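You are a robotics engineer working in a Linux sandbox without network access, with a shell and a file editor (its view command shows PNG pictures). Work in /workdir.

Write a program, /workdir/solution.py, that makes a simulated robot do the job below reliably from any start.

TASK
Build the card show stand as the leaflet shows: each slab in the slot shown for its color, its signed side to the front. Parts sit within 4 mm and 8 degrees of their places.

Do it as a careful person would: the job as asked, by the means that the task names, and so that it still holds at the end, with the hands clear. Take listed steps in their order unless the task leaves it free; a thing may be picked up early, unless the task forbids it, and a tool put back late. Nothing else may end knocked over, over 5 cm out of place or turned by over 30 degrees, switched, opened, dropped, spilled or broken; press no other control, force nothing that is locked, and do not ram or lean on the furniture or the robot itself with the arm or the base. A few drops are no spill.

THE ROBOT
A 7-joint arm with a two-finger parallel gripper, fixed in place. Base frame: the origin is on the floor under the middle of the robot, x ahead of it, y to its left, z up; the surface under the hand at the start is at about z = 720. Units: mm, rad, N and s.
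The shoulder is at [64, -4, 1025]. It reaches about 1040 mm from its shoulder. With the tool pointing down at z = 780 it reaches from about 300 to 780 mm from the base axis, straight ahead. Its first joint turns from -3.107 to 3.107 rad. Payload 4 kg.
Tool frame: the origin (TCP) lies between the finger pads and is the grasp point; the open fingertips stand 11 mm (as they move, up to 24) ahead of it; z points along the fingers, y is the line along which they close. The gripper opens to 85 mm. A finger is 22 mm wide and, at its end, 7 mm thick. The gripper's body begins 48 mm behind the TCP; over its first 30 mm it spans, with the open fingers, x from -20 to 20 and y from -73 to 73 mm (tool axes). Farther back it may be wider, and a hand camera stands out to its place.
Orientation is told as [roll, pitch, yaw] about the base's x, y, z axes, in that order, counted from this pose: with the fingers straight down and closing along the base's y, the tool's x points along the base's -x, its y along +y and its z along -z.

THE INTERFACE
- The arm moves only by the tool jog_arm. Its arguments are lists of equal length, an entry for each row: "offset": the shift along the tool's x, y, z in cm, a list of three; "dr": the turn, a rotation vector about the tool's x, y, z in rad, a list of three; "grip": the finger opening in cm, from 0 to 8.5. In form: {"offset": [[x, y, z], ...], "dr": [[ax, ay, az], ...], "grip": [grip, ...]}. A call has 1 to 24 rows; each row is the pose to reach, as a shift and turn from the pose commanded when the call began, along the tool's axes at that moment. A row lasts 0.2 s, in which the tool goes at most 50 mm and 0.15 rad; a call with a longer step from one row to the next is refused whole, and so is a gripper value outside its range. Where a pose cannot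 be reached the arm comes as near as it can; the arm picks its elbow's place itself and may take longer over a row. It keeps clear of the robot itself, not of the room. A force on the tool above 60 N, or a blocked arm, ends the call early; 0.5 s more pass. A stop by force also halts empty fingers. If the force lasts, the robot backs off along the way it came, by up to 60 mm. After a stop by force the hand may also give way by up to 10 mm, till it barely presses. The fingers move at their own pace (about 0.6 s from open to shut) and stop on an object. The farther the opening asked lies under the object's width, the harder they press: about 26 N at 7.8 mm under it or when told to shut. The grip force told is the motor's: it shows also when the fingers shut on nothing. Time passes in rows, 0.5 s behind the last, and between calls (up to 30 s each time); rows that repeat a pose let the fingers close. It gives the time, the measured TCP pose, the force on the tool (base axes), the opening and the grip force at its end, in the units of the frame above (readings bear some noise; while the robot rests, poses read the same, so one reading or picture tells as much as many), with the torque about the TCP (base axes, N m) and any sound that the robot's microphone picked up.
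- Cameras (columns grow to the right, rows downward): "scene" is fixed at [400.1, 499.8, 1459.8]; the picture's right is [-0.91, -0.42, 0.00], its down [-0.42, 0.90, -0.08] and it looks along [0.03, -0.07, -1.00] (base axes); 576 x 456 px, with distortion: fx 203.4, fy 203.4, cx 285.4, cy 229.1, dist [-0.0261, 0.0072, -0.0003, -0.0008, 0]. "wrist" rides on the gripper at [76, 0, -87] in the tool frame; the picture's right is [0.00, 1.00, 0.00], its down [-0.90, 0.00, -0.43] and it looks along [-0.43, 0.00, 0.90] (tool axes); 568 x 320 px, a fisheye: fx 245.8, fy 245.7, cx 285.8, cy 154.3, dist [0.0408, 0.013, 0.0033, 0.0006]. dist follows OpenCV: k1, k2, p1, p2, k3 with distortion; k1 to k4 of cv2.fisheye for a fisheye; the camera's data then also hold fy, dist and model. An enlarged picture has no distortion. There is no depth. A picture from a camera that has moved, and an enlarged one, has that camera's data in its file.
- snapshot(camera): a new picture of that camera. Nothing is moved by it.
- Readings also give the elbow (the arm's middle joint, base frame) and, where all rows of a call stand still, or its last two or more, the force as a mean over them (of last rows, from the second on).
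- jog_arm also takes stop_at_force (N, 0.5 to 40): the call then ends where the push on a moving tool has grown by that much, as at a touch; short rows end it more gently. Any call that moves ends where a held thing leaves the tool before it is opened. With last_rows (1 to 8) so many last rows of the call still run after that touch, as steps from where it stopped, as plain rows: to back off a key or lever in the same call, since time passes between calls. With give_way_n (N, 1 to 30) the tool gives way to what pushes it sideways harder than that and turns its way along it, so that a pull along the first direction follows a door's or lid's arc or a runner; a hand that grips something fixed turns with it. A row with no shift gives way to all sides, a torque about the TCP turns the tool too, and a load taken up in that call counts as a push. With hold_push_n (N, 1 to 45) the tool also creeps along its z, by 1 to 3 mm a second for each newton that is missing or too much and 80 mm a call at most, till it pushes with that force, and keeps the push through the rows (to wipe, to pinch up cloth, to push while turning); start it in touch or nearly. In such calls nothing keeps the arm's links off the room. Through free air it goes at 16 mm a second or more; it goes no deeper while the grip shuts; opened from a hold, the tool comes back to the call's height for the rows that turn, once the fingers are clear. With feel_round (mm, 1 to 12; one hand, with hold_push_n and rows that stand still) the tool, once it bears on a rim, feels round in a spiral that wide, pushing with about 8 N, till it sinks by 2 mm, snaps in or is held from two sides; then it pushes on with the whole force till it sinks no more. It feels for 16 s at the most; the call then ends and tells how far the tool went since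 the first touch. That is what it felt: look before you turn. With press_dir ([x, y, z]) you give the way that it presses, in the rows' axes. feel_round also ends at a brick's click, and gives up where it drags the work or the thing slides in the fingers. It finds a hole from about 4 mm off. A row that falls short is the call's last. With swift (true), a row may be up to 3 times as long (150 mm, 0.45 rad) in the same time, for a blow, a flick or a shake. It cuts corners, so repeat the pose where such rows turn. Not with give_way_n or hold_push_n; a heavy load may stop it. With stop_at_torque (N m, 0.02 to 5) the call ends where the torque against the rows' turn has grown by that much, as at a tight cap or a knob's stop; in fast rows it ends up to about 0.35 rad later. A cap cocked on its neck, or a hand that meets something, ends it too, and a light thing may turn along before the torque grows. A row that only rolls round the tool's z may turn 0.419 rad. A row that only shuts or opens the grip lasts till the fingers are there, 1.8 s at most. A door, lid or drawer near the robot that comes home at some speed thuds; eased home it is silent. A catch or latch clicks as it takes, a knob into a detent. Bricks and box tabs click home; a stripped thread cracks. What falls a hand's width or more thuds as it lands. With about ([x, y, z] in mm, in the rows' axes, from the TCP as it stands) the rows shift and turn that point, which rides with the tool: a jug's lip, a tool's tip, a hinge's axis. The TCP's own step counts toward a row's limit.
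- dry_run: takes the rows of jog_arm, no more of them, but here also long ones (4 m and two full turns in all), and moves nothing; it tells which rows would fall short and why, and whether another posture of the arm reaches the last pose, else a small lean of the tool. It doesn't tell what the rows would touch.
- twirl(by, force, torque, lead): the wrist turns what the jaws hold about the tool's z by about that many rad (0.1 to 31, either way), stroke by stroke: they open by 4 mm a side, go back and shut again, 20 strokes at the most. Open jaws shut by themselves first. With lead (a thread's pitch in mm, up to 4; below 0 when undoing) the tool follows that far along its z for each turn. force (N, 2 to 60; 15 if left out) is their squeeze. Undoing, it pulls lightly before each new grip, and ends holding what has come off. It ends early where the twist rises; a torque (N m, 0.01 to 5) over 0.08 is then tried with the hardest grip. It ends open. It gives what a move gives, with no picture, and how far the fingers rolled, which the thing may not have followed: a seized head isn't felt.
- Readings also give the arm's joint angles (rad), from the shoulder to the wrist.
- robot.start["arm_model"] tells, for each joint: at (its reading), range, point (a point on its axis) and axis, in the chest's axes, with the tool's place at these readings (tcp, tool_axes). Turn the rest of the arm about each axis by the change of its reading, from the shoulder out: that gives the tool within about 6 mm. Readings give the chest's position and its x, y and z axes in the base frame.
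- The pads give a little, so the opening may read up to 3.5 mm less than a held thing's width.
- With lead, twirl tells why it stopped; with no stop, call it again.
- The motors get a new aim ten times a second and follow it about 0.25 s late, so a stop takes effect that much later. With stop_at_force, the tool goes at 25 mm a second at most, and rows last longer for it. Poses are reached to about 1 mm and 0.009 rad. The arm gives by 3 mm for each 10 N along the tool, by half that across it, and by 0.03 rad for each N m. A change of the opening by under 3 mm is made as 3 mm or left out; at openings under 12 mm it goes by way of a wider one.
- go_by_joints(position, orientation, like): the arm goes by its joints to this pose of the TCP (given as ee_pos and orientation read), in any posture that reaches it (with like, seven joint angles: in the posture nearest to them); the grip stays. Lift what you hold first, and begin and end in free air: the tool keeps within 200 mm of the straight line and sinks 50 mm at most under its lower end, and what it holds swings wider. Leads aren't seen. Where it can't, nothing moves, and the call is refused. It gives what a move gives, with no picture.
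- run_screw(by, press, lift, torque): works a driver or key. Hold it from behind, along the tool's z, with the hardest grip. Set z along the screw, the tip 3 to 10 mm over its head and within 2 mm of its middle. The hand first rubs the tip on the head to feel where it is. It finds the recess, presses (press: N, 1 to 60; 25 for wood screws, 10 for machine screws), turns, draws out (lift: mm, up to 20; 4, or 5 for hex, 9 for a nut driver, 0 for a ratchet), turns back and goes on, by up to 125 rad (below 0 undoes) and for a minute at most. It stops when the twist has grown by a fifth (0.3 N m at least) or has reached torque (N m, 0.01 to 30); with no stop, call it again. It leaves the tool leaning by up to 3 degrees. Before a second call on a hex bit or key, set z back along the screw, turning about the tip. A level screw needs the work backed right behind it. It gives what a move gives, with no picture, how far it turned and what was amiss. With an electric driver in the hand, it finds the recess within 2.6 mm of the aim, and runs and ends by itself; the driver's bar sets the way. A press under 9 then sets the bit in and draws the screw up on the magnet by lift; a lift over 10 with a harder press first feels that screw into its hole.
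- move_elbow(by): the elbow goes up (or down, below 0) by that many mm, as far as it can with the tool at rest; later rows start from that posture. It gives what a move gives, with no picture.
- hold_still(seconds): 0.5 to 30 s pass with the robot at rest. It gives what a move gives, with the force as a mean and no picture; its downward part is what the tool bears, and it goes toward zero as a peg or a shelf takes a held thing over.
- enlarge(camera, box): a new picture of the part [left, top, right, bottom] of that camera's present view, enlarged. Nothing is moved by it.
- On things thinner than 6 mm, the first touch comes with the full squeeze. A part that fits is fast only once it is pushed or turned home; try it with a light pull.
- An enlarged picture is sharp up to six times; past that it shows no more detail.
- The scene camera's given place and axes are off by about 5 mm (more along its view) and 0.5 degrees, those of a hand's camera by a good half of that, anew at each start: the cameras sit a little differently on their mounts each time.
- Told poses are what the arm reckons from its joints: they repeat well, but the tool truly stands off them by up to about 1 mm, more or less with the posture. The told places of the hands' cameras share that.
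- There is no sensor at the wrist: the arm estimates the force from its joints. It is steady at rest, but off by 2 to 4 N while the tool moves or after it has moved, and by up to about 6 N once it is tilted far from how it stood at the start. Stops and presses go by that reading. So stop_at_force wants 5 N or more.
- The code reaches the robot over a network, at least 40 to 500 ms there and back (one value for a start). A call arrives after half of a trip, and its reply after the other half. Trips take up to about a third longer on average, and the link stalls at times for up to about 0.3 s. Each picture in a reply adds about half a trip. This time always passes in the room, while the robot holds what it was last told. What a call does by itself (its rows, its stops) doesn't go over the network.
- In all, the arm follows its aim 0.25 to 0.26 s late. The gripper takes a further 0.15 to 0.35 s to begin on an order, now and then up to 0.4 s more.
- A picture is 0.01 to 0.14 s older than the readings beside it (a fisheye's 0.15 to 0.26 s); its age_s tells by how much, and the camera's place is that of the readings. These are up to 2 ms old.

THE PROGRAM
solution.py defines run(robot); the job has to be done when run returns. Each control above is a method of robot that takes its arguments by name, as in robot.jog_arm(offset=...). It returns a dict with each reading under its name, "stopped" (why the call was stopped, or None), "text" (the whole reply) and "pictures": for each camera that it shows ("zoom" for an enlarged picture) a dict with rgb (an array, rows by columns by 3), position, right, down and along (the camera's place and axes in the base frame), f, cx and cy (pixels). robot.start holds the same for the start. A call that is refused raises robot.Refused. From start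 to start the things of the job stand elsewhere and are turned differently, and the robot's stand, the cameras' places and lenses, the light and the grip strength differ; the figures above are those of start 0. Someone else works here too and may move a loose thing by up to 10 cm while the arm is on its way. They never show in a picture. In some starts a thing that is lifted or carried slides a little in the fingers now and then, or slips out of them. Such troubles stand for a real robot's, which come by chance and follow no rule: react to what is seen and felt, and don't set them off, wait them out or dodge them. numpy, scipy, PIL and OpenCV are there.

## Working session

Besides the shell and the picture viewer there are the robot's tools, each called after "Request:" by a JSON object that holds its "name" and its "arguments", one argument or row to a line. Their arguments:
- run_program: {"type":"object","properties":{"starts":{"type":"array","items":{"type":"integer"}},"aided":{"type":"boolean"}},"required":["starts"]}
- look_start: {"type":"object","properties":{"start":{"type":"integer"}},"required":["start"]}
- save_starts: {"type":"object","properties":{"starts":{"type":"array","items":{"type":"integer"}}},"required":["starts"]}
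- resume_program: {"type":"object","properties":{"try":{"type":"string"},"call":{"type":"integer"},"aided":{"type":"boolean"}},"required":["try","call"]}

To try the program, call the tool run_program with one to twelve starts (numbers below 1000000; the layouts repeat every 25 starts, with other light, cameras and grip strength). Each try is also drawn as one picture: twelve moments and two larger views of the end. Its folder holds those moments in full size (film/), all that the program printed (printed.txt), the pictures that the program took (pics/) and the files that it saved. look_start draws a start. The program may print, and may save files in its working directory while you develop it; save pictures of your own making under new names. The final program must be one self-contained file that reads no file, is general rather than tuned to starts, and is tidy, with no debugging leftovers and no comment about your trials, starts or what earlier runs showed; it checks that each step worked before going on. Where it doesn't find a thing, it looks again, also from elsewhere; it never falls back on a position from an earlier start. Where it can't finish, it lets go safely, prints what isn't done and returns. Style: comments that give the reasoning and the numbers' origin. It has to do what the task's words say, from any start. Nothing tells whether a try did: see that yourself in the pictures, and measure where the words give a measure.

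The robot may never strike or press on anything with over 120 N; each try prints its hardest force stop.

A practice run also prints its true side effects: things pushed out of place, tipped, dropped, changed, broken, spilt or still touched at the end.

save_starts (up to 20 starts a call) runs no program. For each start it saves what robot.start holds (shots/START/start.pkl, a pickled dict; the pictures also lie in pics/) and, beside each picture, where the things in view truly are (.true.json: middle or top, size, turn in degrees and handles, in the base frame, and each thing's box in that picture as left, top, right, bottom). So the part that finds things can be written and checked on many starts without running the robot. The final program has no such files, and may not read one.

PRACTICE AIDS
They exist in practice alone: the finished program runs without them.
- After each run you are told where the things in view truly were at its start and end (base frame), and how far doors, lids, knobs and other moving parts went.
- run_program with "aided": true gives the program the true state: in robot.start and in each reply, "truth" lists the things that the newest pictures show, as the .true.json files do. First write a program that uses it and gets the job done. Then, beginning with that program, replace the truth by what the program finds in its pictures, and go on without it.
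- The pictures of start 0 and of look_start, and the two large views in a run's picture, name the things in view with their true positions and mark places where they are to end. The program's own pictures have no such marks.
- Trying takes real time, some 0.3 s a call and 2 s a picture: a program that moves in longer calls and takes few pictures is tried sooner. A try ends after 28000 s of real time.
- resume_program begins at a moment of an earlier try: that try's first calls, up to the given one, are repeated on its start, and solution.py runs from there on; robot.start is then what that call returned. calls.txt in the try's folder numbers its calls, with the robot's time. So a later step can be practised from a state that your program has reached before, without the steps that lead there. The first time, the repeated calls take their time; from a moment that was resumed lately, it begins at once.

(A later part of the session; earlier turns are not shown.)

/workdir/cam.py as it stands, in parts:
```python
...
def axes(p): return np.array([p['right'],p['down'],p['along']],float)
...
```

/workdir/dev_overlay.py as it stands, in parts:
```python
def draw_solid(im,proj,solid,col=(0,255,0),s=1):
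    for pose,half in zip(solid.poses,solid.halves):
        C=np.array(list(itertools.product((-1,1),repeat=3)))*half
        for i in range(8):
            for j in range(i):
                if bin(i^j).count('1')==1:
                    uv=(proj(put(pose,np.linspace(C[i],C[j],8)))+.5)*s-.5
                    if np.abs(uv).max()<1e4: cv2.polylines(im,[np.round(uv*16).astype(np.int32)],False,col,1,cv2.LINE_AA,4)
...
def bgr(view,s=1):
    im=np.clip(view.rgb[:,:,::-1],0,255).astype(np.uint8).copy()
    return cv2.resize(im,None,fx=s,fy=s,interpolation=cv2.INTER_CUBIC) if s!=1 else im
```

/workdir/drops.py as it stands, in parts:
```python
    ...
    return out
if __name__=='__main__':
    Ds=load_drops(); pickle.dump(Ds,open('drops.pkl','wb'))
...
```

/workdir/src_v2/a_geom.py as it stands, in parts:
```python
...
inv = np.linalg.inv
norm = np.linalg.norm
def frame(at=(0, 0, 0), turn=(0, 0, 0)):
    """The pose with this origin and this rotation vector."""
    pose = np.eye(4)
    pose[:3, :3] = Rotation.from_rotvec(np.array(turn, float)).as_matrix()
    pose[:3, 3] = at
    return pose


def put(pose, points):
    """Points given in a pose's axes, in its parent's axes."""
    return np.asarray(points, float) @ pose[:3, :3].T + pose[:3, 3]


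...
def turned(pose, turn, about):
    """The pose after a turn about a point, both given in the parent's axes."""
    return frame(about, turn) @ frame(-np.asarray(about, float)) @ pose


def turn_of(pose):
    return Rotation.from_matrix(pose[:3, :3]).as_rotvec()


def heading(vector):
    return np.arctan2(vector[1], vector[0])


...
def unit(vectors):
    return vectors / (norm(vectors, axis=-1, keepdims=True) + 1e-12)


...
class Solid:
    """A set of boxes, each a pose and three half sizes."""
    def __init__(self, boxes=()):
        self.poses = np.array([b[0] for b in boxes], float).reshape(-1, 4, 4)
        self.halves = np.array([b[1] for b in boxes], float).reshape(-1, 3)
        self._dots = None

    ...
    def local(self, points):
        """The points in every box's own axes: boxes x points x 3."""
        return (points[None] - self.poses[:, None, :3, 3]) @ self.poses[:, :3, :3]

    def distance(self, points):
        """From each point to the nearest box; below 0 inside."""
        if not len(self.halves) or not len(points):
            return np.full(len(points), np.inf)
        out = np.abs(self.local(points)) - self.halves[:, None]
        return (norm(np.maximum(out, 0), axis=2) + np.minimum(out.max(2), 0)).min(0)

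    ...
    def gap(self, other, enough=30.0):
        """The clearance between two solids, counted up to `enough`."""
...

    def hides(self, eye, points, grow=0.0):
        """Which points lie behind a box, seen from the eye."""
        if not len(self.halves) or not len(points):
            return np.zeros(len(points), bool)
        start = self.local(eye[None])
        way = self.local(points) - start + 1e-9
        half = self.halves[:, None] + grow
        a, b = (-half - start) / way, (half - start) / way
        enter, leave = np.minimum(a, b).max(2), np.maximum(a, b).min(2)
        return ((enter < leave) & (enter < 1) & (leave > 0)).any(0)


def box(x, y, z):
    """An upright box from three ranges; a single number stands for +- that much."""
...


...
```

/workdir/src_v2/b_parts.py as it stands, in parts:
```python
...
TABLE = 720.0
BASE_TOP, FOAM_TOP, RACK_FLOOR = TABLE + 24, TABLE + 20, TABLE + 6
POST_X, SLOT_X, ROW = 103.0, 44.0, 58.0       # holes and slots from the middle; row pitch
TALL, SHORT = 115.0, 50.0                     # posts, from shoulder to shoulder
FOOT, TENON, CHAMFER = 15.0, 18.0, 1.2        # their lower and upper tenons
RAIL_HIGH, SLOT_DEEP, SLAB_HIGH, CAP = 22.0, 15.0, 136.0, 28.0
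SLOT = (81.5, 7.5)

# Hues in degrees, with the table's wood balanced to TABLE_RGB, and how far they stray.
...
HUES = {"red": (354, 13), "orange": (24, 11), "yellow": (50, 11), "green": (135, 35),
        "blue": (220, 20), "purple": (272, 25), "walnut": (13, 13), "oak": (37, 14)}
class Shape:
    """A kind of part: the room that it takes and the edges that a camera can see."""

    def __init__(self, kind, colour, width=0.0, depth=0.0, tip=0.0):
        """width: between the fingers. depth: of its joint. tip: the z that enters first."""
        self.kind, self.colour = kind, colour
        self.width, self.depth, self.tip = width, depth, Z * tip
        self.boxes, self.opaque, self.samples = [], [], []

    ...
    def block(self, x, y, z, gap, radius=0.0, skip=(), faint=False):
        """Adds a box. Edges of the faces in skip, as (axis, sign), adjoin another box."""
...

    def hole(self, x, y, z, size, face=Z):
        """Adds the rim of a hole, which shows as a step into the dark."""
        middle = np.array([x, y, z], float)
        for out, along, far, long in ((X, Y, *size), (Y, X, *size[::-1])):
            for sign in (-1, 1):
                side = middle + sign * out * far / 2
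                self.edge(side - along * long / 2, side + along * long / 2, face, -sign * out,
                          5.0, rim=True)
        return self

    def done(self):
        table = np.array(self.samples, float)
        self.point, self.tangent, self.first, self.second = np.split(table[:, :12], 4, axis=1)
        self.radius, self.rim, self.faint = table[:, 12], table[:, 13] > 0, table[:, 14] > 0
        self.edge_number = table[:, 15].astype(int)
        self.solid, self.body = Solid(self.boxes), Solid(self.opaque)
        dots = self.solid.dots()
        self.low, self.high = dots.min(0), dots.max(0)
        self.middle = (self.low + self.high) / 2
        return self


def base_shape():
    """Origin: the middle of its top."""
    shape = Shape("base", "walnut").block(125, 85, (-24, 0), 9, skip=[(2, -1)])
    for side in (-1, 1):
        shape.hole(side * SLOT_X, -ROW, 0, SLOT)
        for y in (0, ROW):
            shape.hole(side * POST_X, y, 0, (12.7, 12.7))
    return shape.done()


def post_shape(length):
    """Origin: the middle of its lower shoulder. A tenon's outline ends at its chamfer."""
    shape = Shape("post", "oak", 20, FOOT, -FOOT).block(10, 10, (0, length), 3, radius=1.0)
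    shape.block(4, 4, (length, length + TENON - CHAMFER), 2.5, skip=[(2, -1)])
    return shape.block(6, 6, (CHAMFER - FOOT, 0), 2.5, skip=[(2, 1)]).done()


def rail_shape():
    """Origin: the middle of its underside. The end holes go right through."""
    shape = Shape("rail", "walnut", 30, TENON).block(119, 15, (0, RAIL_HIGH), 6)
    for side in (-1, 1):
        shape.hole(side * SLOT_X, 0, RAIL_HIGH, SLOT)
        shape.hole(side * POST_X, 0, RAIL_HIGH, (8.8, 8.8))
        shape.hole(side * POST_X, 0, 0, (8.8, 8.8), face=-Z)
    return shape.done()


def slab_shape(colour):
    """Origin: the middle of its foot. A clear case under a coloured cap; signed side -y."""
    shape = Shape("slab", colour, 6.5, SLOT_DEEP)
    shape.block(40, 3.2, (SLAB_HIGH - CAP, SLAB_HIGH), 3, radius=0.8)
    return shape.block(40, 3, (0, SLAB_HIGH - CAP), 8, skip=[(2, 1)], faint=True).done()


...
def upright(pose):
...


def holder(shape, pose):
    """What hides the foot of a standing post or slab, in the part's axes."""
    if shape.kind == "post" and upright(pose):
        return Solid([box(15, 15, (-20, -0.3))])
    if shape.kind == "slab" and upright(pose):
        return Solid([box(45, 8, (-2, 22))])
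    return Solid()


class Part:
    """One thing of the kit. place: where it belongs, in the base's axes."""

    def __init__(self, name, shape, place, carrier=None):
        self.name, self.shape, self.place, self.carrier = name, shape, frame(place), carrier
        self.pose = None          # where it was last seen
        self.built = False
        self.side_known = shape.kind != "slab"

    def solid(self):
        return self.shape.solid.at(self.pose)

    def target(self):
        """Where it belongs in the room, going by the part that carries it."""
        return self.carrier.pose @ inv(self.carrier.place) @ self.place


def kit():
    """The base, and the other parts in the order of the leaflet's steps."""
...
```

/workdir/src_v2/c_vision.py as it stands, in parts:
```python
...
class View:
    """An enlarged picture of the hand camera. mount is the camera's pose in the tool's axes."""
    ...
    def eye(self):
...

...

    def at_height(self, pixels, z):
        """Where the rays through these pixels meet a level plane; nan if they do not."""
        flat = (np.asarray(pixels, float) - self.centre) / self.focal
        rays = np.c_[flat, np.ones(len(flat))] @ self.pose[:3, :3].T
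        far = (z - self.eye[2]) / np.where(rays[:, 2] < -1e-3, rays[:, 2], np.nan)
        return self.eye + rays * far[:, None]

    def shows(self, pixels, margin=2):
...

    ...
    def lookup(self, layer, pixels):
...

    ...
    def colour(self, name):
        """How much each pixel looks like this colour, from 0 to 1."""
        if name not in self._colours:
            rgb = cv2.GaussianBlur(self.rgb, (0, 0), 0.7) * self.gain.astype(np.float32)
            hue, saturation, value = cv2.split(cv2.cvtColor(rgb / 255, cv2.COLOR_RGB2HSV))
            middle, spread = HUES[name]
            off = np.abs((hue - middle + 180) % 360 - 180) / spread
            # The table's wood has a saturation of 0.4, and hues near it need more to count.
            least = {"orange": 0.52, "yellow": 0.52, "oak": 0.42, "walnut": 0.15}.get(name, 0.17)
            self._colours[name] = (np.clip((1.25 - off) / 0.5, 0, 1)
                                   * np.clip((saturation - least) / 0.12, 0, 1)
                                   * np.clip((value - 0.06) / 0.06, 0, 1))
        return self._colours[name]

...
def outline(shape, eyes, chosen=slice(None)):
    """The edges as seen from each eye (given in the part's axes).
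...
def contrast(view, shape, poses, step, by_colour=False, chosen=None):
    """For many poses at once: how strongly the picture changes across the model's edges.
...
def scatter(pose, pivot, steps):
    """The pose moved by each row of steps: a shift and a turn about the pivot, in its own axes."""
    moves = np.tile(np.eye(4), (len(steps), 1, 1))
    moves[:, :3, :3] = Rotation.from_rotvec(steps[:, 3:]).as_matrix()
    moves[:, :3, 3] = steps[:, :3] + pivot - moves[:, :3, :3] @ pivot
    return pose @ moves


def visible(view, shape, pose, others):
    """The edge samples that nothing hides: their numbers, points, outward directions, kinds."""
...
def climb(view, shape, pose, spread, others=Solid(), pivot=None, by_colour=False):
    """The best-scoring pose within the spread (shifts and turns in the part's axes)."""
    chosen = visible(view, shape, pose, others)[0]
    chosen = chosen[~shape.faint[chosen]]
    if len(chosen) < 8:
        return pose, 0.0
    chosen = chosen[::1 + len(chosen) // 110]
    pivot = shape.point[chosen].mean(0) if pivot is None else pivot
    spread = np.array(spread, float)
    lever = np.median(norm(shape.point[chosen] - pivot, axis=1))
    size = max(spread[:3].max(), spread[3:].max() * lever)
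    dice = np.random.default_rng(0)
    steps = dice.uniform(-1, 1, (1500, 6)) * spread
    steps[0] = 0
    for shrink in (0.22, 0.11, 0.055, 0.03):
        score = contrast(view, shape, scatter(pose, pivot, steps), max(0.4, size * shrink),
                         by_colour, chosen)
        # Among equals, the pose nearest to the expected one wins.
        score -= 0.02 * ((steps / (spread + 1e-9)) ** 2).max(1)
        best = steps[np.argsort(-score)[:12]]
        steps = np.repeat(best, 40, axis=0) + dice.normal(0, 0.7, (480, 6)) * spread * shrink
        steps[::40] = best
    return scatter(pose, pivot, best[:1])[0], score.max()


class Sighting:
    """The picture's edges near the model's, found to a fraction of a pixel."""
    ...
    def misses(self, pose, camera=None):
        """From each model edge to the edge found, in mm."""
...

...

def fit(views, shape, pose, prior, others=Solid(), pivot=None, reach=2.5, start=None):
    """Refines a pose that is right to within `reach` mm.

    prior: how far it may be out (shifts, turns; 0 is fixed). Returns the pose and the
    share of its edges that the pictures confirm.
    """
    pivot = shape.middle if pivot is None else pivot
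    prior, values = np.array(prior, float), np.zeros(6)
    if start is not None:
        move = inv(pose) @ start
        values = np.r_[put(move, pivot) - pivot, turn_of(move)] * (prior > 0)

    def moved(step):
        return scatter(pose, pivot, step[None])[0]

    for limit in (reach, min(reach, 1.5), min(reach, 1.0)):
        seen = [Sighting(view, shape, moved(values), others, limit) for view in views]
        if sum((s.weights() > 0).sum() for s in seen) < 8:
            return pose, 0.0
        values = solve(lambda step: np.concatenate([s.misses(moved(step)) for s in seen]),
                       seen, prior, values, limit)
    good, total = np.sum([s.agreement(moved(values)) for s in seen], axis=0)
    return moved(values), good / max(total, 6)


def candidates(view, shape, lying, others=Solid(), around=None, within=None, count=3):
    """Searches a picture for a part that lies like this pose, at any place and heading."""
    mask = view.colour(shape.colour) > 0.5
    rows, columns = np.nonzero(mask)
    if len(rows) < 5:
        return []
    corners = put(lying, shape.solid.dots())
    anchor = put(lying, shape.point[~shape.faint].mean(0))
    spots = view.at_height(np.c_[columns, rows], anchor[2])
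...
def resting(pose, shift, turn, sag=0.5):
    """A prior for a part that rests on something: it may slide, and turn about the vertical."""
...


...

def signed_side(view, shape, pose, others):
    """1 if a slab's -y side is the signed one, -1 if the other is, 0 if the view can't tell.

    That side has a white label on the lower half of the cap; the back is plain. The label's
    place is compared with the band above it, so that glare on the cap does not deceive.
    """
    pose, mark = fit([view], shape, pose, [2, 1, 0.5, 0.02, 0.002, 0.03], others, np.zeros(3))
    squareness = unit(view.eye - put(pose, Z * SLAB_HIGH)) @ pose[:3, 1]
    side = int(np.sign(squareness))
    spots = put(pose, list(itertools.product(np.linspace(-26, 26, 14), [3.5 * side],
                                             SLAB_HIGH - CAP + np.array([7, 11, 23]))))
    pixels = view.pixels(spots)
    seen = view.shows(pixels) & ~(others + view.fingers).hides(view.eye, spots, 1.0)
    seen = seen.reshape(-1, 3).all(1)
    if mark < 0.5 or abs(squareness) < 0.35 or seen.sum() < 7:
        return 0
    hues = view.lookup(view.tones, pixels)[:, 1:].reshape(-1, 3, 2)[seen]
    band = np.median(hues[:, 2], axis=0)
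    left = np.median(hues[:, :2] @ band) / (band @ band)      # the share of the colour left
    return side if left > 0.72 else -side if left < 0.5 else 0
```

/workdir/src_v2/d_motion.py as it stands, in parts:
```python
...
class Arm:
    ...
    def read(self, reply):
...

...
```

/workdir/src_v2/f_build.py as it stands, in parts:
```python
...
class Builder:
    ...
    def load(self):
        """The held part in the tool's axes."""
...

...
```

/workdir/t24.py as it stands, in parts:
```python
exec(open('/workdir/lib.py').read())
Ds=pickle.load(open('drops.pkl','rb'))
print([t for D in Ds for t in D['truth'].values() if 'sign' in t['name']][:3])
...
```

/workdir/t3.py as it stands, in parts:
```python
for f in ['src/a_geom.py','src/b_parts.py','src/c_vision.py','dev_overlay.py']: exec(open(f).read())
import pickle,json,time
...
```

View /workdir/pics/m.png

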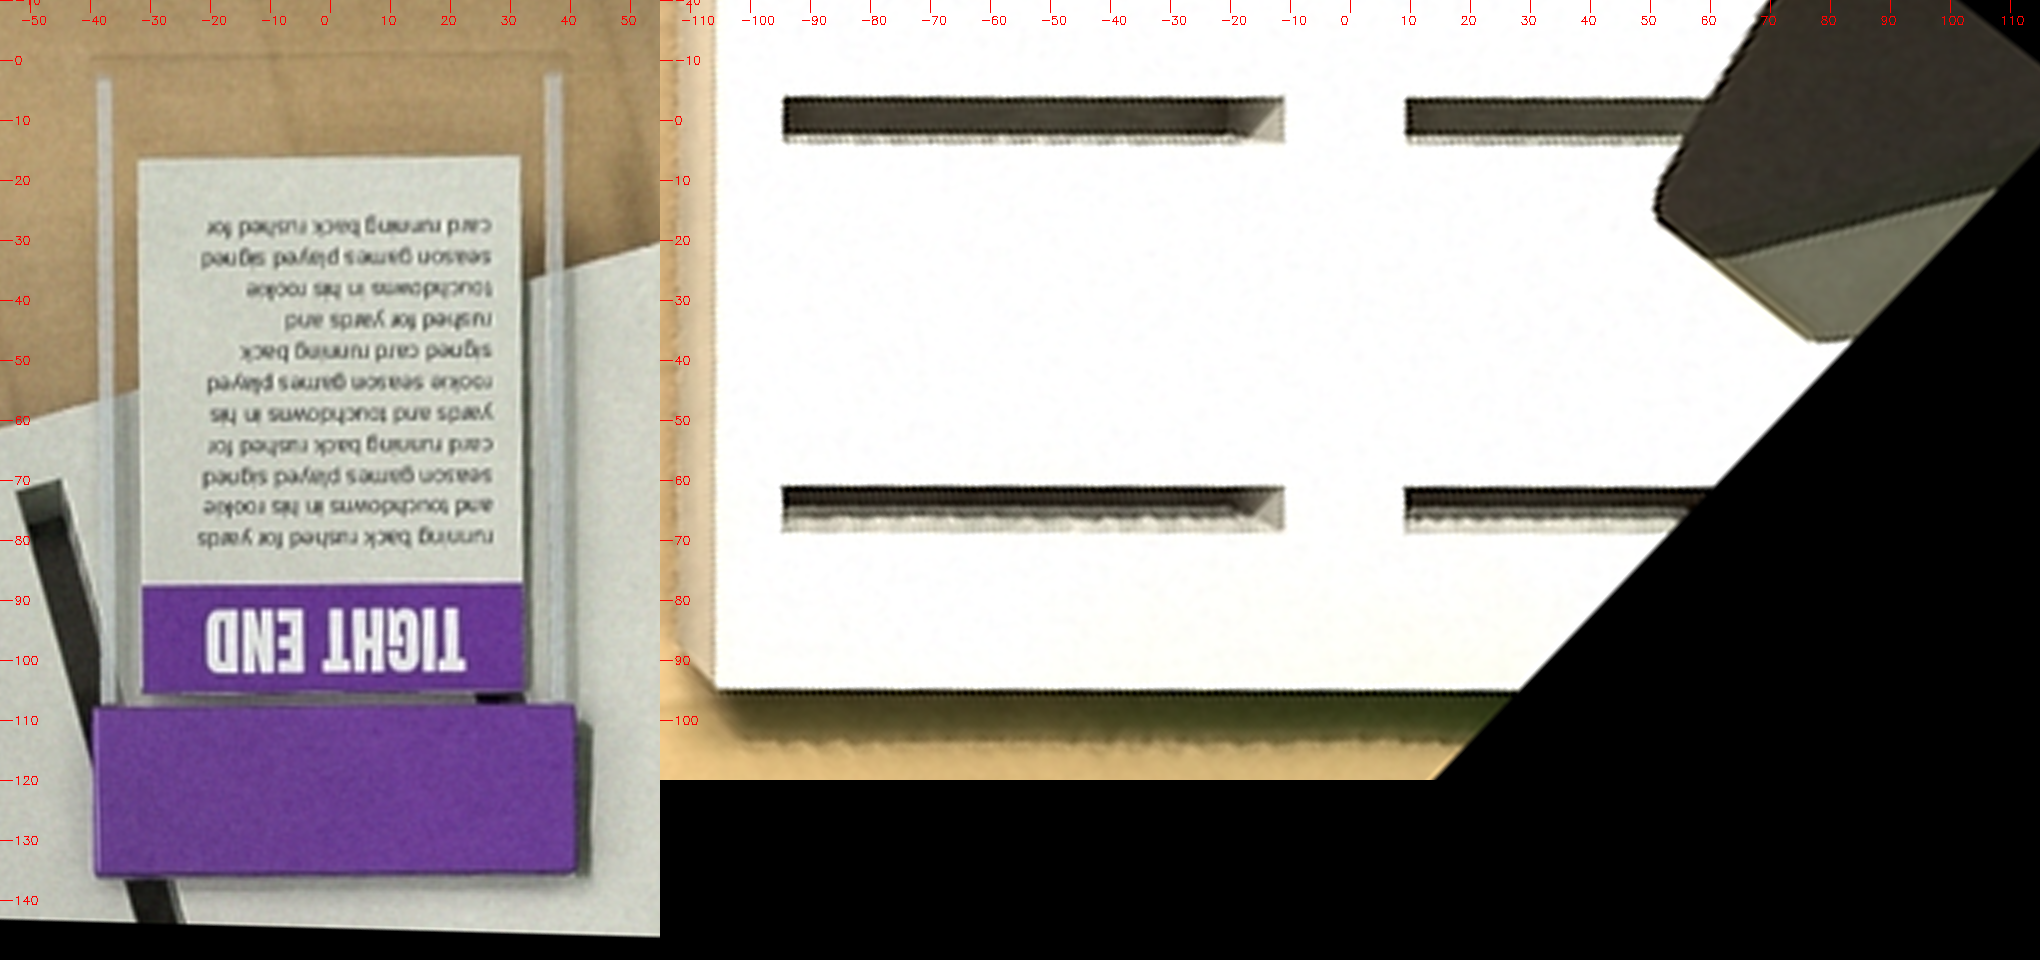

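```bash
cd /workdir && python3 - <<'E'
import re
def sub(path,old,new,n=1):
    s=open(path).read(); assert s.count(old)>=1,(path,old); 
    if n==1: assert s.count(old)==1,(path,old,s.count(old))
    open(path,'w').write(s.replace(old,new))
a='src/a_geom.py'
sub(a,'''    def hides(self, eye, points, grow=0.0):
        """Which points lie behind a box, seen from the eye."""
        if not len(self.halves) or not len(points):
            return np.zeros(len(points), bool)
        start = self.local(eye[None])
        way = self.local(points) - start + 1e-9
        half = self.halves[:, None] + grow
        a, b = (-half - start) / way, (half - start) / way
        enter, leave = np.minimum(a, b).max(2), np.maximum(a, b).min(2)
        return ((enter < leave) & (enter < 1) & (leave > 0)).any(0)
''','''    def depth(self, eye, points, grow=0.0):
        """How far the ray from the eye through each point gets, as a share of the way to it."""
        if not len(self.halves) or not len(points):
            return np.full(len(points), np.inf)
        start = self.local(eye[None])
        way = self.local(points) - start + 1e-9
        half = self.halves[:, None] + grow
        a, b = (-half - start) / way, (half - start) / way
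        enter, leave = np.minimum(a, b).max(2), np.maximum(a, b).min(2)
        return np.where((enter < leave) & (leave > 0), enter, np.inf).min(0)

    def hides(self, eye, points, grow=0.0):
        """Which points lie behind a box, seen from the eye."""
        return self.depth(eye, points, grow) < 1
''')
b='src/b_parts.py'
sub(b,'''BASE_TOP, FOAM_TOP, RACK_FLOOR = TABLE + 24, TABLE + 20, TABLE + 6
''','''BASE_TOP, FOAM_TOP, RACK_TOP = TABLE + 24, TABLE + 20, TABLE + 28
''')
sub(b,'''SLOT = (81.5, 7.5)
''','''SLOT, RACK_SLOT, RACK_DEEP = (81.5, 7.5), (84.0, 8.0), 22.0
RACK_SLOTS = list(itertools.product((-52, 52), (-65, 0, 65)))
''')
sub(b,'''    def __init__(self, kind, colour, width=0.0, depth=0.0, tip=0.0):
        """width: between the fingers. depth: of its joint. tip: the z that enters first."""
        self.kind, self.colour = kind, colour
        self.width, self.depth, self.tip = width, depth, Z * tip
''','''    def __init__(self, kind, colour, stands=0.0, depth=0.0, tip=0.0):
        """stands: its z in the kit. depth: of its joint. tip: the z that enters first."""
        self.kind, self.colour = kind, colour
        self.stands, self.depth, self.tip = stands, depth, Z * tip
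''')
sub(b,'''        self.middle = (self.low + self.high) / 2
        return self
''','''        self.middle = (self.low + self.high) / 2
        # The first box is the coloured bulk of the part.
        self.core, self.half = self.boxes[0][0][:3, 3], self.boxes[0][1]
        return self
''')
sub(b,'''Shape("base", "walnut").block(125''','''Shape("base", "walnut", BASE_TOP).block(125''')
sub(b,'''def post_shape(length):''','''def rack_shape():
    """The white block in which the slabs come. Origin: the middle of its top."""
    shape = Shape("tray", "pale", RACK_TOP).block(105, 95, (-28, 0), 9, skip=[(2, -1)])
    for x, y in RACK_SLOTS:
        shape.hole(x, y, 0, RACK_SLOT, faint=True)
    return shape.done()


def foam_shape():
    """The grey block that bears the posts and rails. Origin: the middle of its top."""
    return Shape("tray", "pale", FOAM_TOP).block(128, 95, (-20, 0), 9, skip=[(2, -1)]).done()


def post_shape(length):''')
sub(b,'''def hole(self, x, y, z, size, face=Z):''','''def hole(self, x, y, z, size, face=Z, faint=False):''')
sub(b,'''5.0, rim=True)''','''5.0, rim=True, faint=faint)''')
sub(b,'''Shape("post", "oak", 20, FOOT, -FOOT)''','''Shape("post", "oak", FOAM_TOP, FOOT, -FOOT)''')
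sub(b,'''Shape("rail", "walnut", 30, TENON)''','''Shape("rail", "walnut", FOAM_TOP, TENON)''')
sub(b,'''    """Origin: the middle of its foot. A clear case under a coloured cap; signed side -y."""
    shape = Shape("slab", colour, 6.5, SLOT_DEEP)
    shape.block(40, 3.2, (SLAB_HIGH - CAP, SLAB_HIGH), 3, radius=0.8)
''','''    """Origin: the middle of its foot. A coloured cap, the card, its clear case; signed side -y."""
    shape = Shape("slab", colour, RACK_TOP - RACK_DEEP, SLOT_DEEP)
    shape.block(40, 3.2, (SLAB_HIGH - CAP, SLAB_HIGH), 3, radius=0.8)
    shape.block(31.75, 0.2, (16.5, 105.5), 6, skip=[(2, 1)], faint=True)
''')
c='src/c_vision.py'
sub(c,'''            middle, spread = HUES[name]
''','''            if name == "pale":
                self._colours[name] = np.clip((0.27 - saturation) / 0.08, 0, 1)
                return self._colours[name]
            middle, spread = HUES[name]
''')
sub(c,'''    def at_height(self, pixels, z):
        """Where the rays through these pixels meet a level plane; nan if they do not."""
        flat = (np.asarray(pixels, float) - self.centre) / self.focal
        rays = np.c_[flat, np.ones(len(flat))] @ self.pose[:3, :3].T
''','''    def rays(self, pixels):
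        flat = (np.asarray(pixels, float) - self.centre) / self.focal
        return unit(np.c_[flat, np.ones(len(flat))] @ self.pose[:3, :3].T)

    def ranges(self, solid):
        """For each pixel, how far away this solid is; worked out on every fourth pixel."""
        columns, rows = np.meshgrid(*(np.arange(1.5, size, 4) for size in self.size))
        far = solid.depth(self.eye, self.eye + self.rays(np.c_[columns.ravel(), rows.ravel()]))
        return far.reshape(rows.shape).repeat(4, 0).repeat(4, 1)

    def at_height(self, pixels, z):
        """Where the rays through these pixels meet a level plane; nan if they do not."""
        rays = self.rays(pixels)
''')
sub(c,'''    """The pose moved by each row of steps: a shift and a turn about the pivot, in its own axes."""
    moves = np.tile(np.eye(4), (len(steps), 1, 1))
    moves[:, :3, :3] = Rotation.from_rotvec(steps[:, 3:]).as_matrix()
    moves[:, :3, 3] = steps[:, :3] + pivot - moves[:, :3, :3] @ pivot
    return pose @ moves
''','''    """The pose moved by each row of steps: a shift and a turn in the pivot's axes.

    The pivot is a pose in the part's axes.
    """
    moves = np.tile(np.eye(4), (len(steps), 1, 1))
    moves[:, :3, :3] = Rotation.from_rotvec(steps[:, 3:]).as_matrix()
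    moves[:, :3, 3] = steps[:, :3]
    return pose @ pivot @ moves @ inv(pivot)


def level(pose, point):
    """A pivot at this point of a part that has the room's axes."""
    return inv(pose) @ frame(put(pose, point))
''')
sub(c,'''    """The best-scoring pose within the spread (shifts and turns in the part's axes)."""''','''    """The best-scoring pose within the spread (shifts and turns in the pivot's axes)."""''')
sub(c,'''    pivot = shape.point[chosen].mean(0) if pivot is None else pivot
    spread = np.array(spread, float)
    lever = np.median(norm(shape.point[chosen] - pivot, axis=1))
''','''    pivot = level(pose, shape.point[chosen].mean(0)) if pivot is None else pivot
    spread = np.array(spread, float)
    lever = np.median(norm(shape.point[chosen] - pivot[:3, 3], axis=1))
''')
sub(c,'''pivot=None, reach=2.5, start=None):
    """Refines a pose that is right to within `reach` mm.

    prior: how far it may be out (shifts, turns; 0 is fixed). Returns the pose and the
    share of its edges that the pictures confirm.
    """
    pivot = shape.middle if pivot is None else pivot
    prior, values = np.array(prior, float), np.zeros(6)
    if start is not None:
        move = inv(pose) @ start
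        values = np.r_[put(move, pivot) - pivot, turn_of(move)] * (prior > 0)
''','''pivot=None, reach=2.5):
    """Refines a pose that is right to within `reach` mm.

    prior: how far it may be out (shifts and turns in the pivot's axes; 0 is fixed).
    Returns the pose and its mark: the share of its edges that the pictures confirm.
    """
    pivot = level(pose, shape.middle) if pivot is None else pivot
    prior, values = np.array(prior, float), np.zeros(6)
''')
s=open(c).read()
i=s.index('def candidates('); j=s.index('def signed_side(')
new='''def resting(shift, turn, sag=0.5):
    """A prior for a part that rests on something: it may slide, and turn about the vertical."""
    return np.array([shift, shift, sag, 0.004 * sag, 0.004 * sag, turn])


# ----------------------------------------------------------------------------
# Finding parts
# ----------------------------------------------------------------------------
def socket(shape, pose):
    """What hides the foot of a post or slab that stands as in the kit."""
    if shape.kind == "post" and upright(pose):
        return Solid([box(15, 15, (-20, -0.3))]).at(pose)
    if shape.kind == "slab" and upright(pose):
        return Solid([box(45, 8, (-2, RACK_DEEP))]).at(pose)
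    return Solid()


def candidates(view, shape, others, around, count):
    """Searches a picture for a part that stands as in the kit, at any place and heading."""
    rows, columns = np.nonzero(view.colour(shape.colour) > 0.5)
    standing = frame(Z * shape.stands)
    anchor = put(standing, shape.point[~shape.faint].mean(0))
    spots = view.at_height(np.c_[columns, rows], anchor[2])
    far = norm(spots[:, :2], axis=1)
    spots = spots[(far > 280) & (far < 950)]             # the table within reach
    if around is not None:
        spots = spots[norm(spots[:, :2] - around[:2], axis=1) < 130]
    if len(spots) < 5:
        return []
    extent = (shape.high - shape.low)[:2]
    cell = {"base": 9.0, "tray": 9.0, "rail": 5.0}.get(shape.kind, 3.5)
    while True:
        cells = np.unique(np.rint(spots[:, :2] / cell), axis=0) * cell
        if len(cells) <= 2500:
            break
        cell *= 1.2
    turn = min(0.2, 2.6 * cell / extent.max())
    headings = np.arange(0, np.pi / 2 if shape.kind == "post" else np.pi, turn)
    poses = np.array([[turned(standing, Z * a, anchor) for a in headings]] * len(cells))
    poses[..., :2, 3] += (cells - anchor[:2])[:, None]
    poses = poses.reshape(-1, 4, 4)
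    buried = (shape.kind == "post") & (shape.point[:, 2] < 0.5)
    chosen = np.flatnonzero(~shape.faint & ~shape.rim & ~buried)
    score = contrast(view, shape, poses, 0.8 * cell, True, chosen[::1 + len(chosen) // 48])
    found, places = [], poses[:, :3, :3] @ shape.middle + poses[:, :3, 3]
    for _ in range(2 * count):
        best = score.argmax()
        if score[best] < 0.1:
            break
        flips = (0, np.pi) if shape.kind == "base" else (0,)
        found.append(max((climb(view, shape, turned(poses[best], Z * a, places[best]),
                                resting(1.5 * cell, 1.5 * turn, 0), others, by_colour=True)
                          for a in flips), key=lambda f: f[1]))
        score[norm(places - places[best], axis=1) < max(20, extent.min() * 0.7)] = 0
    return sorted(found, key=lambda f: -f[1])[:count]


def support(view, shape, pose, others):
    """What share of the part's outline the view shows, and how well its colour ends there."""
    chosen, point, across, border = visible(view, shape, pose, others)
    firm = border & ~shape.faint[chosen] & ~shape.rim[chosen]
    _, _, facing, outer = outline(shape, put(inv(pose), view.eye)[None])
    whole = (facing & outer & ~shape.faint & ~shape.rim).sum()
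    if firm.sum() < 8:
        return 0.0, 0.0
    inside, outside = (view.lookup(view.colour(shape.colour),
                                   view.pixels(put(pose, point[firm] + off * across[firm])))
                       for off in (-2.5, 4.0))
    return firm.sum() / whole, np.clip(inside - outside, 0, 1).mean()


def confirm(views, shape, pose, others):
    """The pose refined on all views that show the part, and how well they bear it out."""
    rated = [(view, *support(view, shape, pose, others)) for view in views]
    rated = [r for r in rated if r[1] > 0.3]
    if not rated:
        return pose, 0.0
    pose = fit([r[0] for r in rated], shape, pose, resting(4, 0.08), others, reach=4)[0]
    # Between views the arm's reckoning is out by a millimetre, so each gets that much slack.
    marks = []
    for view, _, _ in rated:
        own, mark = fit([view], shape, pose, resting(1, 0.01), others)
        marks.append(mark * min(1, support(view, shape, own, others)[1] / 0.4))
    # What only one view shows, or only in part, counts less.
    shares = np.array([r[1] for r in rated])
    return pose, shares @ marks / (shares.sum() + 0.4)


def find(views, shape, others, wanted=1, around=None):
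    """The poses of the `wanted` best-confirmed parts that stand as in the kit."""
    def middle(pose):
        return put(pose, shape.middle)

    tried, found = [], []
    for view in sorted(views, key=lambda v: -v.colour(shape.colour).sum()):
        for pose, score in candidates(view, shape, others, around, wanted + 2):
            same = any(norm(middle(pose) - middle(p)) < 3 and pose[:3, 0] @ p[:3, 0] > 0.99
                       for p in tried)
            if score > 0.3 and not same:
                tried.append(pose)
                pose, mark = confirm(views, shape, pose, others + socket(shape, pose))
                if mark > 0.45 and others.distance(middle(pose)[None])[0] > 0:
                    found.append((pose, mark))
        found.sort(key=lambda f: -f[1])
        found = [f for k, f in enumerate(found)
                 if all(norm(middle(f[0]) - middle(g[0])) > 20 for g in found[:k])]
        if len(found) >= wanted and found[wanted - 1][1] > 0.68:
            break
    return [pose for pose, _ in found[:wanted]]


'''
s=s[:i]+new+s[j:]
s=s.replace("others, np.zeros(3))\n    squareness","others, np.eye(4))\n    squareness")
open(c,'w').write(s)
s=open(b).read()
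i=s.index('def holder('); j=s.index('class Part:')
open(b,'w').write(s[:i]+s[j:])
E
cat > hunt_dev.py <<'E'
VOXEL = 6.0
def stains(views, colour, others, alike, around):
    """A grid of points over the table, and how surely each has this colour from all sides."""
    span = np.arange(-70, 71) * VOXEL
    grid = np.stack(np.meshgrid(around[0] + span, around[1] + span,
                                np.arange(TABLE + 3, TABLE + 280, VOXEL), indexing="ij"), -1)
    points = grid.reshape(-1, 3)
    hits, telling, seen = np.zeros((3, len(points)))
    for view in views:
        pixels = view.pixels(points)
        k = np.flatnonzero(view.shows(pixels))
        far = view.ranges(others + view.fingers)
        k = k[view.lookup(far, pixels[k]) > norm(points[k] - view.eye, axis=1)]
        value = view.lookup(view.colour(colour), pixels[k])
        explained = view.lookup(view.ranges(alike) < far + 1, pixels[k]) & np.isfinite(view.lookup(far,pixels[k]))
        hits[k] += value; seen[k] += 1; telling[k] += value * ~explained
    value = hits / (seen + 0.5) * (0.6 + 0.4 * np.minimum(telling / 1.5, 1)) * (hits > 1.3)
    return grid, value.reshape(grid.shape[:3])

def aliases(shape, pose):
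    turns = {"post": [X * np.pi], "rail": [X * np.pi / 2, X * np.pi, -X * np.pi / 2], "slab": [X * np.pi]}[shape.kind]
    return [pose] + [pose @ turned(np.eye(4), t, shape.core) for t in turns]

def hunt(views, shape, others, alike, around, log=print):
    t0=time.time()
    grid, value = stains(views, shape.colour, others, alike, around)
    points = grid.reshape(-1, 3)
    chance = (value.ravel() > 0.4) * value.ravel() ** 4 / (1 + (norm(points[:, :2] - around[:2], axis=1) / 150) ** 4)
    if not chance.sum(): return []
    dice = np.random.default_rng(0)
    N = 400000
    faces = {"post": [Y * np.pi / 2] * 3 + [0 * X], "rail": [0 * X] * 3 + [X * np.pi / 2, X * np.pi], "slab": [X * np.pi / 2] * 2 + [0 * X, Y * np.pi / 2]}[shape.kind]
    lean = dice.normal(0, 1, (N, 3)) * dice.choice([0, 0, 0.15, 1.0], (N, 1))
    turns = (Rotation.from_rotvec(Z * dice.uniform(0, 2 * np.pi, (N, 1))) * Rotation.from_rotvec(lean) * Rotation.from_rotvec(dice.choice(faces, N))).as_matrix()
    at = points[dice.choice(len(points), N, p=chance / chance.sum())] + dice.uniform(-3, 3, (N, 3))
    inner = np.array(list(itertools.product((-0.75, 0, 0.75), repeat=3))) * np.maximum(shape.half - 6, 0)
    inner = np.unique(np.round(inner),axis=0)[::1]
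    inner = np.vstack([shape.half * k * (shape.half == shape.half.max()) for k in (-0.85, -0.45, 0, 0.45, 0.85)] + [shape.half * [a, 0, b] for a in (-.8,.8) for b in (-.6,.6) if shape.kind == 'slab'])
    cells = np.rint((at[:, None] + inner @ turns.transpose(0, 2, 1) - grid[0, 0, 0]) / VOXEL).astype(int)
    inside = np.all((cells >= 0) & (cells < value.shape), axis=-1)
    fill = (value[tuple(np.clip(cells, 0, np.array(value.shape) - 1).transpose(2, 0, 1))] * inside).mean(1)
    keep = np.argsort(-fill - dice.uniform(0, 0.15, N))[:40000]
    poses = np.tile(np.eye(4), (len(keep), 1, 1))
    poses[:, :3, :3], poses[:, :3, 3] = turns[keep], at[keep] - turns[keep] @ shape.core
    log('voxels',(chance>0).sum(),'fill',fill[keep].min(),fill[keep].max(),time.time()-t0)
    firm = np.flatnonzero(~shape.faint)
    lever = np.maximum([norm(np.delete(shape.half, k)) for k in range(3)], 12)
    for step, count, kept in ((3.5, 48, 600), (2.5, 80, 300), (1.8, 110, 200), (1.2, 110, 100)):
        chosen = dice.choice(firm, min(count, len(firm)), replace=False)
        score = sum(contrast(view, shape, poses, step, by, chosen) for view in views for by in (True, False))
        cores = poses[:, :3, :3] @ shape.core + poses[:, :3, 3]
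        best = np.argsort(-score)[:5 * kept]
        best = best[others.distance(cores[best]) > 1]
        # no one place takes more than its share
        place = np.rint(cores[best] / 25)
        order=[]; cnt={}
        for b,p in zip(best,map(tuple,place)):
            cnt[p]=cnt.get(p,0)+1
            if cnt[p]<=kept//8: order.append(b)
        best=np.array(order[:kept])
        top, tops = poses[best], score[best]
        steps = dice.normal(0, 0.6 * step, (len(top) * 16, 6)) / np.r_[1, 1, 1, lever] * dice.choice([.5,1,2],(len(top)*16,1)); steps[::16] = 0
        poses = np.repeat(top, 16, axis=0) @ scatter(np.eye(4), frame(shape.core), steps)
        log(step,tops[:3],time.time()-t0)
    found=[]; tried=[]
    for pose in top:
        c=put(pose,shape.core)
        if any(norm(c-put(p,shape.core))<8 and abs(p[:3,shape.half.argmax()]@pose[:3,shape.half.argmax()])>.98 for p in tried): continue
        tried.append(pose)
        for a in aliases(shape,pose):
            p,m=fit(views,shape,a,np.r_[3,3,3,3/lever],others,frame(shape.core),3.5)
            S=[Sighting(v,shape,p,others,1.0) for v in views]
            ev=sum(((np.abs(s.misses(p))<np.maximum(.6,.9*s.grain))&(s.strength>.018))@(np.sqrt(s.share)*s.border) for s in S if len(s.point))
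            tot=sum(np.sqrt(s.share)@s.border for s in S if len(s.point))
            found.append((p,m,ev,tot,shape.solid.at(p).gap(others+Solid([box(2000,2000,(600,TABLE))]))))
        if len(tried)>=5: break
    log(time.time()-t0)
    return found
E
cat > t25.py <<'E'
exec(open('/workdir/lib.py').read()); exec(open('hunt_dev.py').read())
Ds=pickle.load(open('drops.pkl','rb'))
def setup(D):
    base,parts=kit(); V=[View(p,D['mount'],t,w,D['gain']) for p,t,w in D['pics']]
    for p in [base]+parts: p.pose=D['poses'][p.name][0]
    part=[p for p in parts if p.name==D['name']][0]
    known=[p for p in [base]+parts if p.pose is not None]
    others=sum((p.solid() for p in known),Solid()); alike=sum((p.solid() for p in known if p.shape.colour==part.shape.colour),Solid())
    for t in {t['name']:t for t in D['truth'].values()}.values():
        if t['name'] in('foam block','sorting block'): others=others+Solid([(frame(t['centre'],Z*np.radians(t['yaw'])),np.array(t['size'])/2)])
    return V,part,others,alike
if __name__=='__main__':
  rows=[]
  for i in map(int,sys.argv[1:]):
    D=Ds[i]; V,part,others,alike=setup(D); print('==',i,D['name'])
    F=hunt(V,part.shape,others,alike,D['at'])
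    F.sort(key=lambda f:-f[2]/(f[3]+20))
    for p,m,ev,tot,g in F[:5]: print('  ',put(p,part.shape.middle),'z',p[:3,2],'mark %.2f ev %.0f/%.0f=%.2f gap %.1f'%(m,ev,tot,ev/(tot+20),g))
    ims=[]
    for v in V[:4]:
        im=bgr(v)
        if F: draw_solid(im,v.pixels,part.shape.solid.at(F[0][0]))
        ims.append(cv2.resize(im,(400,400),interpolation=cv2.INTER_AREA))
    rows.append(np.hstack(ims))
  cv2.imwrite('pics/h%s.jpg'%sys.argv[1],np.vstack(rows))
E
export OMP_NUM_THREADS=1 OPENBLAS_NUM_THREADS=1; (python3 t25.py 0 1 2 3 8 9 > o1.txt 2>&1 & python3 t25.py 4 5 6 7 10 12 > o2.txt 2>&1; wait); cat o1.txt o2.txt
```

```text
== 0 purple slab
voxels 623 fill 0.4293456788014884 0.9090909090909091 2.809816837310791
3.5 [7.21 7.18 7.04] 9.978705883026123
2.5 [7.37 7.09 7.08] 12.456055164337158
1.8 [7.59 7.55 7.45] 13.507787942886353
1.2 [7.15 7.06 7.06] 14.154049158096313
14.707407474517822
   [480.25 133.95 754.58] z [ 0.52 -0.85 -0.05] mark 0.85 ev 190/305=0.58 gap -0.4
   [536.65  42.02 750.49] z [-0.52  0.85  0.02] mark 0.86 ev 120/186=0.58 gap -2.9
   [539.32  47.91 754.16] z [-0.61  0.78  0.11] mark 0.51 ev 75/179=0.38 gap -11.7
   [471.76 131.12 771.45] z [ 0.64 -0.75 -0.18] mark 0.44 ev 83/302=0.26 gap -1.2
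== 1 green slab
voxels 748 fill 0.24664993345001596 0.8641975308641974 2.522688865661621
3.5 [6.69 6.61 6.49] 8.475108861923218
2.5 [6.71 6.57 6.4 ] 11.406381368637085
1.8 [6.46 6.3  6.25] 12.828305959701538
1.2 [5.96 5.7  5.64] 13.455483436584473
14.788067102432251
   [545.49   9.52 794.25] z [-0.01 -0.02  1.  ] mark 0.67 ev 110/196=0.51 gap -13.1
   [548.2   16.1  784.37] z [-0.05 -0.1   0.99] mark 0.54 ev 75/166=0.40 gap -14.0
   [543.81   8.75 902.1 ] z [ 0.02 -0.01 -1.  ] mark 0.64 ev 99/247=0.37 gap 30.0
   [543.65   2.01 891.37] z [ 0.04  0.16 -0.99] mark 0.48 ev 92/257=0.33 gap 30.0
   [542.07  13.73 794.37] z [-0.06  0.    1.  ] mark 0.34 ev 64/195=0.30 gap -13.9
== 2 blue slab
voxels 75 fill 0.11147295104132758 0.521958958114476 2.2605068683624268
3.5 [4.07 3.92 3.92] 8.211857795715332
2.5 [4.19 4.04 3.95] 10.483203172683716
1.8 [3.98 3.94 3.86] 11.75480031967163
1.2 [4.05 3.93 3.84] 12.652463912963867
13.871878862380981
   [596.85 337.22 760.53] z [0.23 0.97 0.  ] mark 0.80 ev 143/258=0.51 gap 0.4
   [622.23 442.21 760.96] z [-0.24 -0.97 -0.  ] mark 0.76 ev 91/163=0.50 gap 0.9
   [599.46 344.54 749.75] z [0.27 0.95 0.18] mark 0.46 ev 93/253=0.34 gap -22.1
   [628.62 446.27 768.91] z [-0.27 -0.95 -0.17] mark 0.47 ev 54/145=0.33 gap -2.1
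   [625.41 452.   782.87] z [-0.19 -0.9  -0.4 ] mark 0.42 ev 39/117=0.29 gap -1.1
== 3 red slab
voxels 960 fill 0.43102565265837167 0.8571428571428571 2.304023265838623
3.5 [5.37 5.3  5.3 ] 7.739269495010376
2.5 [4.99 4.98 4.91] 9.677388191223145
1.8 [4.7  4.69 4.67] 10.878434658050537
1.2 [4.38 4.35 4.33] 11.640333652496338
12.158636569976807
   [520.72 384.55 726.45] z [0.82 0.57 0.01] mark 0.54 ev 66/149=0.39 gap -9.2
   [521.41 386.27 711.94] z [0.69 0.53 0.49] mark 0.50 ev 64/149=0.38 gap -58.5
   [518.61 383.1  728.39] z [0.82 0.56 0.08] mark 0.42 ev 55/148=0.33 gap -6.9
   [597.01 442.87 763.92] z [-0.7  -0.52 -0.48] mark 0.48 ev 45/175=0.23 gap -6.2
   [606.97 442.78 743.11] z [-0.82 -0.54 -0.19] mark 0.50 ev 50/203=0.22 gap 4.4
== 8 orange slab
voxels 4755 fill 0.40983691175568465 0.8140779630637464 1.9442150592803955
3.5 [5.09 4.9  4.84] 6.81864333152771
2.5 [5.29 5.25 5.1 ] 9.071260213851929
1.8 [5.11 4.87 4.78] 10.433579921722412
1.2 [4.84 4.78 4.71] 11.322649478912354
12.50363826751709
   [623.5  134.71 793.97] z [-0.01 -0.03  1.  ] mark 0.90 ev 131/196=0.61 gap -13.4
   [620.44 132.42 902.59] z [ 0.05  0.02 -1.  ] mark 0.70 ev 113/242=0.43 gap 22.8
   [616.95 145.41 793.69] z [-0.07 -0.05  1.  ] mark 0.49 ev 65/171=0.34 gap -13.2
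   [622.93 127.16 920.62] z [-0.02  0.09 -1.  ] mark 0.39 ev 78/217=0.33 gap 23.5
   [621.48 136.83 813.22] z [ 0.02 -0.09  1.  ] mark 0.43 ev 80/227=0.32 gap -5.5
== 9 red slab
voxels 396 fill 0.2995079152378035 0.7138321782335822 2.425337076187134
3.5 [4.74 4.7  4.63] 7.585859298706055
2.5 [4.94 4.81 4.74] 9.527783393859863
1.8 [4.93 4.76 4.67] 10.842945575714111
1.2 [4.52 4.49 4.47] 11.72346830368042
12.764654397964478
   [711.42 104.16 747.71] z [-0.6   0.8   0.08] mark 0.75 ev 90/135=0.58 gap -8.4
   [646.71 189.83 758.78] z [ 0.6  -0.79 -0.12] mark 0.68 ev 121/266=0.42 gap -1.0
   [707.44 105.26 769.13] z [-0.55  0.83 -0.1 ] mark 0.43 ev 48/129=0.32 gap 0.1
   [641.69 157.02 744.22] z [0.83 0.29 0.49] mark 0.42 ev 54/155=0.31 gap -38.5
   [700.07 121.12 798.75] z [-0.45  0.79 -0.41] mark 0.33 ev 46/147=0.28 gap -1.8
== 4 middle rail
voxels 12492 fill 0.3390247101253933 0.8854596508873833 2.1932473182678223
3.5 [4.42 4.26 4.23] 9.4906485080719
2.5 [5.14 4.49 4.29] 11.9430251121521
1.8 [5.36 5.31 4.99] 13.663164138793945
1.2 [4.78 4.71 4.64] 14.694743871688843
17.39901900291443
   [373.06 455.45 754.78] z [0.06 0.2  0.98] mark 0.83 ev 284/342=0.79 gap -0.0
   [373.06 455.47 754.77] z [-0.06 -0.2  -0.98] mark 0.77 ev 157/203=0.70 gap -0.0
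   [386.96 472.31 750.4 ] z [0.07 0.2  0.98] mark 0.50 ev 174/341=0.48 gap -4.8
   [362.01 442.27 758.05] z [0.07 0.19 0.98] mark 0.49 ev 167/340=0.46 gap -0.2
   [395.06 481.99 747.97] z [0.07 0.19 0.98] mark 0.44 ev 147/341=0.41 gap -6.7
== 5 left short post
voxels 3365 fill 0.730769191469465 0.888888888888889 2.306990623474121
3.5 [4.65 4.15 4.11] 8.168253898620605
2.5 [4.3  4.26 4.26] 10.502642631530762
1.8 [4.17 4.13 4.1 ] 11.969778299331665
1.2 [3.77 3.75 3.74] 12.930152893066406
13.7687087059021
   [459.64 332.64 752.6 ] z [-0.67 -0.74 -0.  ] mark 0.74 ev 105/144=0.64 gap -1.3
   [462.03 334.84 752.73] z [0.69 0.72 0.02] mark 0.48 ev 70/144=0.43 gap -1.5
   [458.77 330.96 763.24] z [-0.65 -0.7  -0.3 ] mark 0.43 ev 71/158=0.40 gap 2.5
   [459.91 332.55 762.33] z [-0.67 -0.74 -0.06] mark 0.43 ev 65/148=0.39 gap 6.8
   [458.37 335.35 758.02] z [-0.73 -0.66  0.17] mark 0.40 ev 62/154=0.35 gap -1.6
== 6 right short post
voxels 597 fill 0.6601423683620634 0.888888888888889 2.1550867557525635
3.5 [6.7  6.67 6.58] 8.198315858840942
2.5 [6.44 6.43 6.43] 10.121902704238892
1.8 [6.11 6.02 6.  ] 10.910033941268921
1.2 [5.55 5.5  5.49] 11.391189098358154
11.565930604934692
   [339.76 610.6  748.83] z [ 0.9  -0.43  0.  ] mark 0.66 ev 100/148=0.59 gap -1.5
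   [337.26 611.61 748.86] z [-0.91  0.42 -0.02] mark 0.51 ev 79/162=0.43 gap -1.8
== 7 middle rail
voxels 7410 fill 0.27953870773315426 0.6057142857142856 2.117173433303833
3.5 [4.37 4.07 3.68] 9.011366605758667
2.5 [3.78 3.77 3.68] 11.183271884918213
1.8 [3.85 3.67 3.64] 12.552964210510254
1.2 [3.15 3.14 3.11] 13.45309329032898
15.635908365249634
   [488.94 379.45 750.76] z [0.62 0.69 0.37] mark 0.40 ev 40/103=0.33 gap -12.0
   [488.94 379.45 750.76] z [-0.62 -0.69 -0.37] mark 0.40 ev 40/103=0.33 gap -12.0
   [489.38 376.79 756.5 ] z [0.63 0.69 0.36] mark 0.33 ev 40/116=0.29 gap -12.0
   [512.45 362.82 742.3 ] z [0.66 0.72 0.23] mark 0.34 ev 30/89=0.27 gap -10.8
   [512.45 362.82 742.3 ] z [-0.66 -0.72 -0.23] mark 0.34 ev 30/89=0.27 gap -10.8
== 10 purple slab
voxels 542 fill 0.3664030324845087 0.8317460317460317 2.0347423553466797
3.5 [4.41 4.36 4.34] 7.318917512893677
2.5 [4.39 4.38 4.37] 8.956775903701782
1.8 [4.36 4.32 4.32] 10.06352686882019
1.2 [4.1  4.07 4.06] 10.944979429244995
11.826687335968018
   [452.86 488.38 711.3 ] z [ 0.56 -0.78  0.28] mark 0.55 ev 60/124=0.42 gap -32.5
   [459.15 492.24 706.78] z [ 0.53 -0.78  0.33] mark 0.45 ev 56/132=0.37 gap -39.3
   [435.42 476.02 711.38] z [ 0.55 -0.79  0.26] mark 0.42 ev 40/94=0.35 gap -30.0
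   [453.27 494.32 730.2 ] z [ 0.92 -0.32 -0.22] mark 0.31 ev 53/150=0.31 gap -40.8
   [513.06 405.66 741.96] z [-0.54  0.78 -0.33] mark 0.67 ev 59/175=0.30 gap -4.2
== 12 left tall post
voxels 1455 fill 0.4486832287576464 0.888888888888889 2.0712149143218994
3.5 [5.59 5.55 5.37] 7.414240598678589
2.5 [5.57 5.55 5.45] 9.508620023727417
1.8 [5.25 5.25 5.17] 10.599589586257935
1.2 [4.66 4.59 4.52] 11.238953590393066
11.755793333053589
   [555.11 462.74 730.84] z [ 0.93 -0.36  0.01] mark 0.76 ev 155/205=0.69 gap 0.1
   [553.14 463.56 730.61] z [-0.94  0.35  0.02] mark 0.49 ev 102/207=0.45 gap -0.4
   [565.76 458.81 730.31] z [ 0.93 -0.36  0.02] mark 0.39 ev 81/204=0.36 gap -0.6
   [562.56 460.06 730.14] z [-0.93  0.36  0.01] mark 0.37 ev 76/207=0.34 gap -0.4
```

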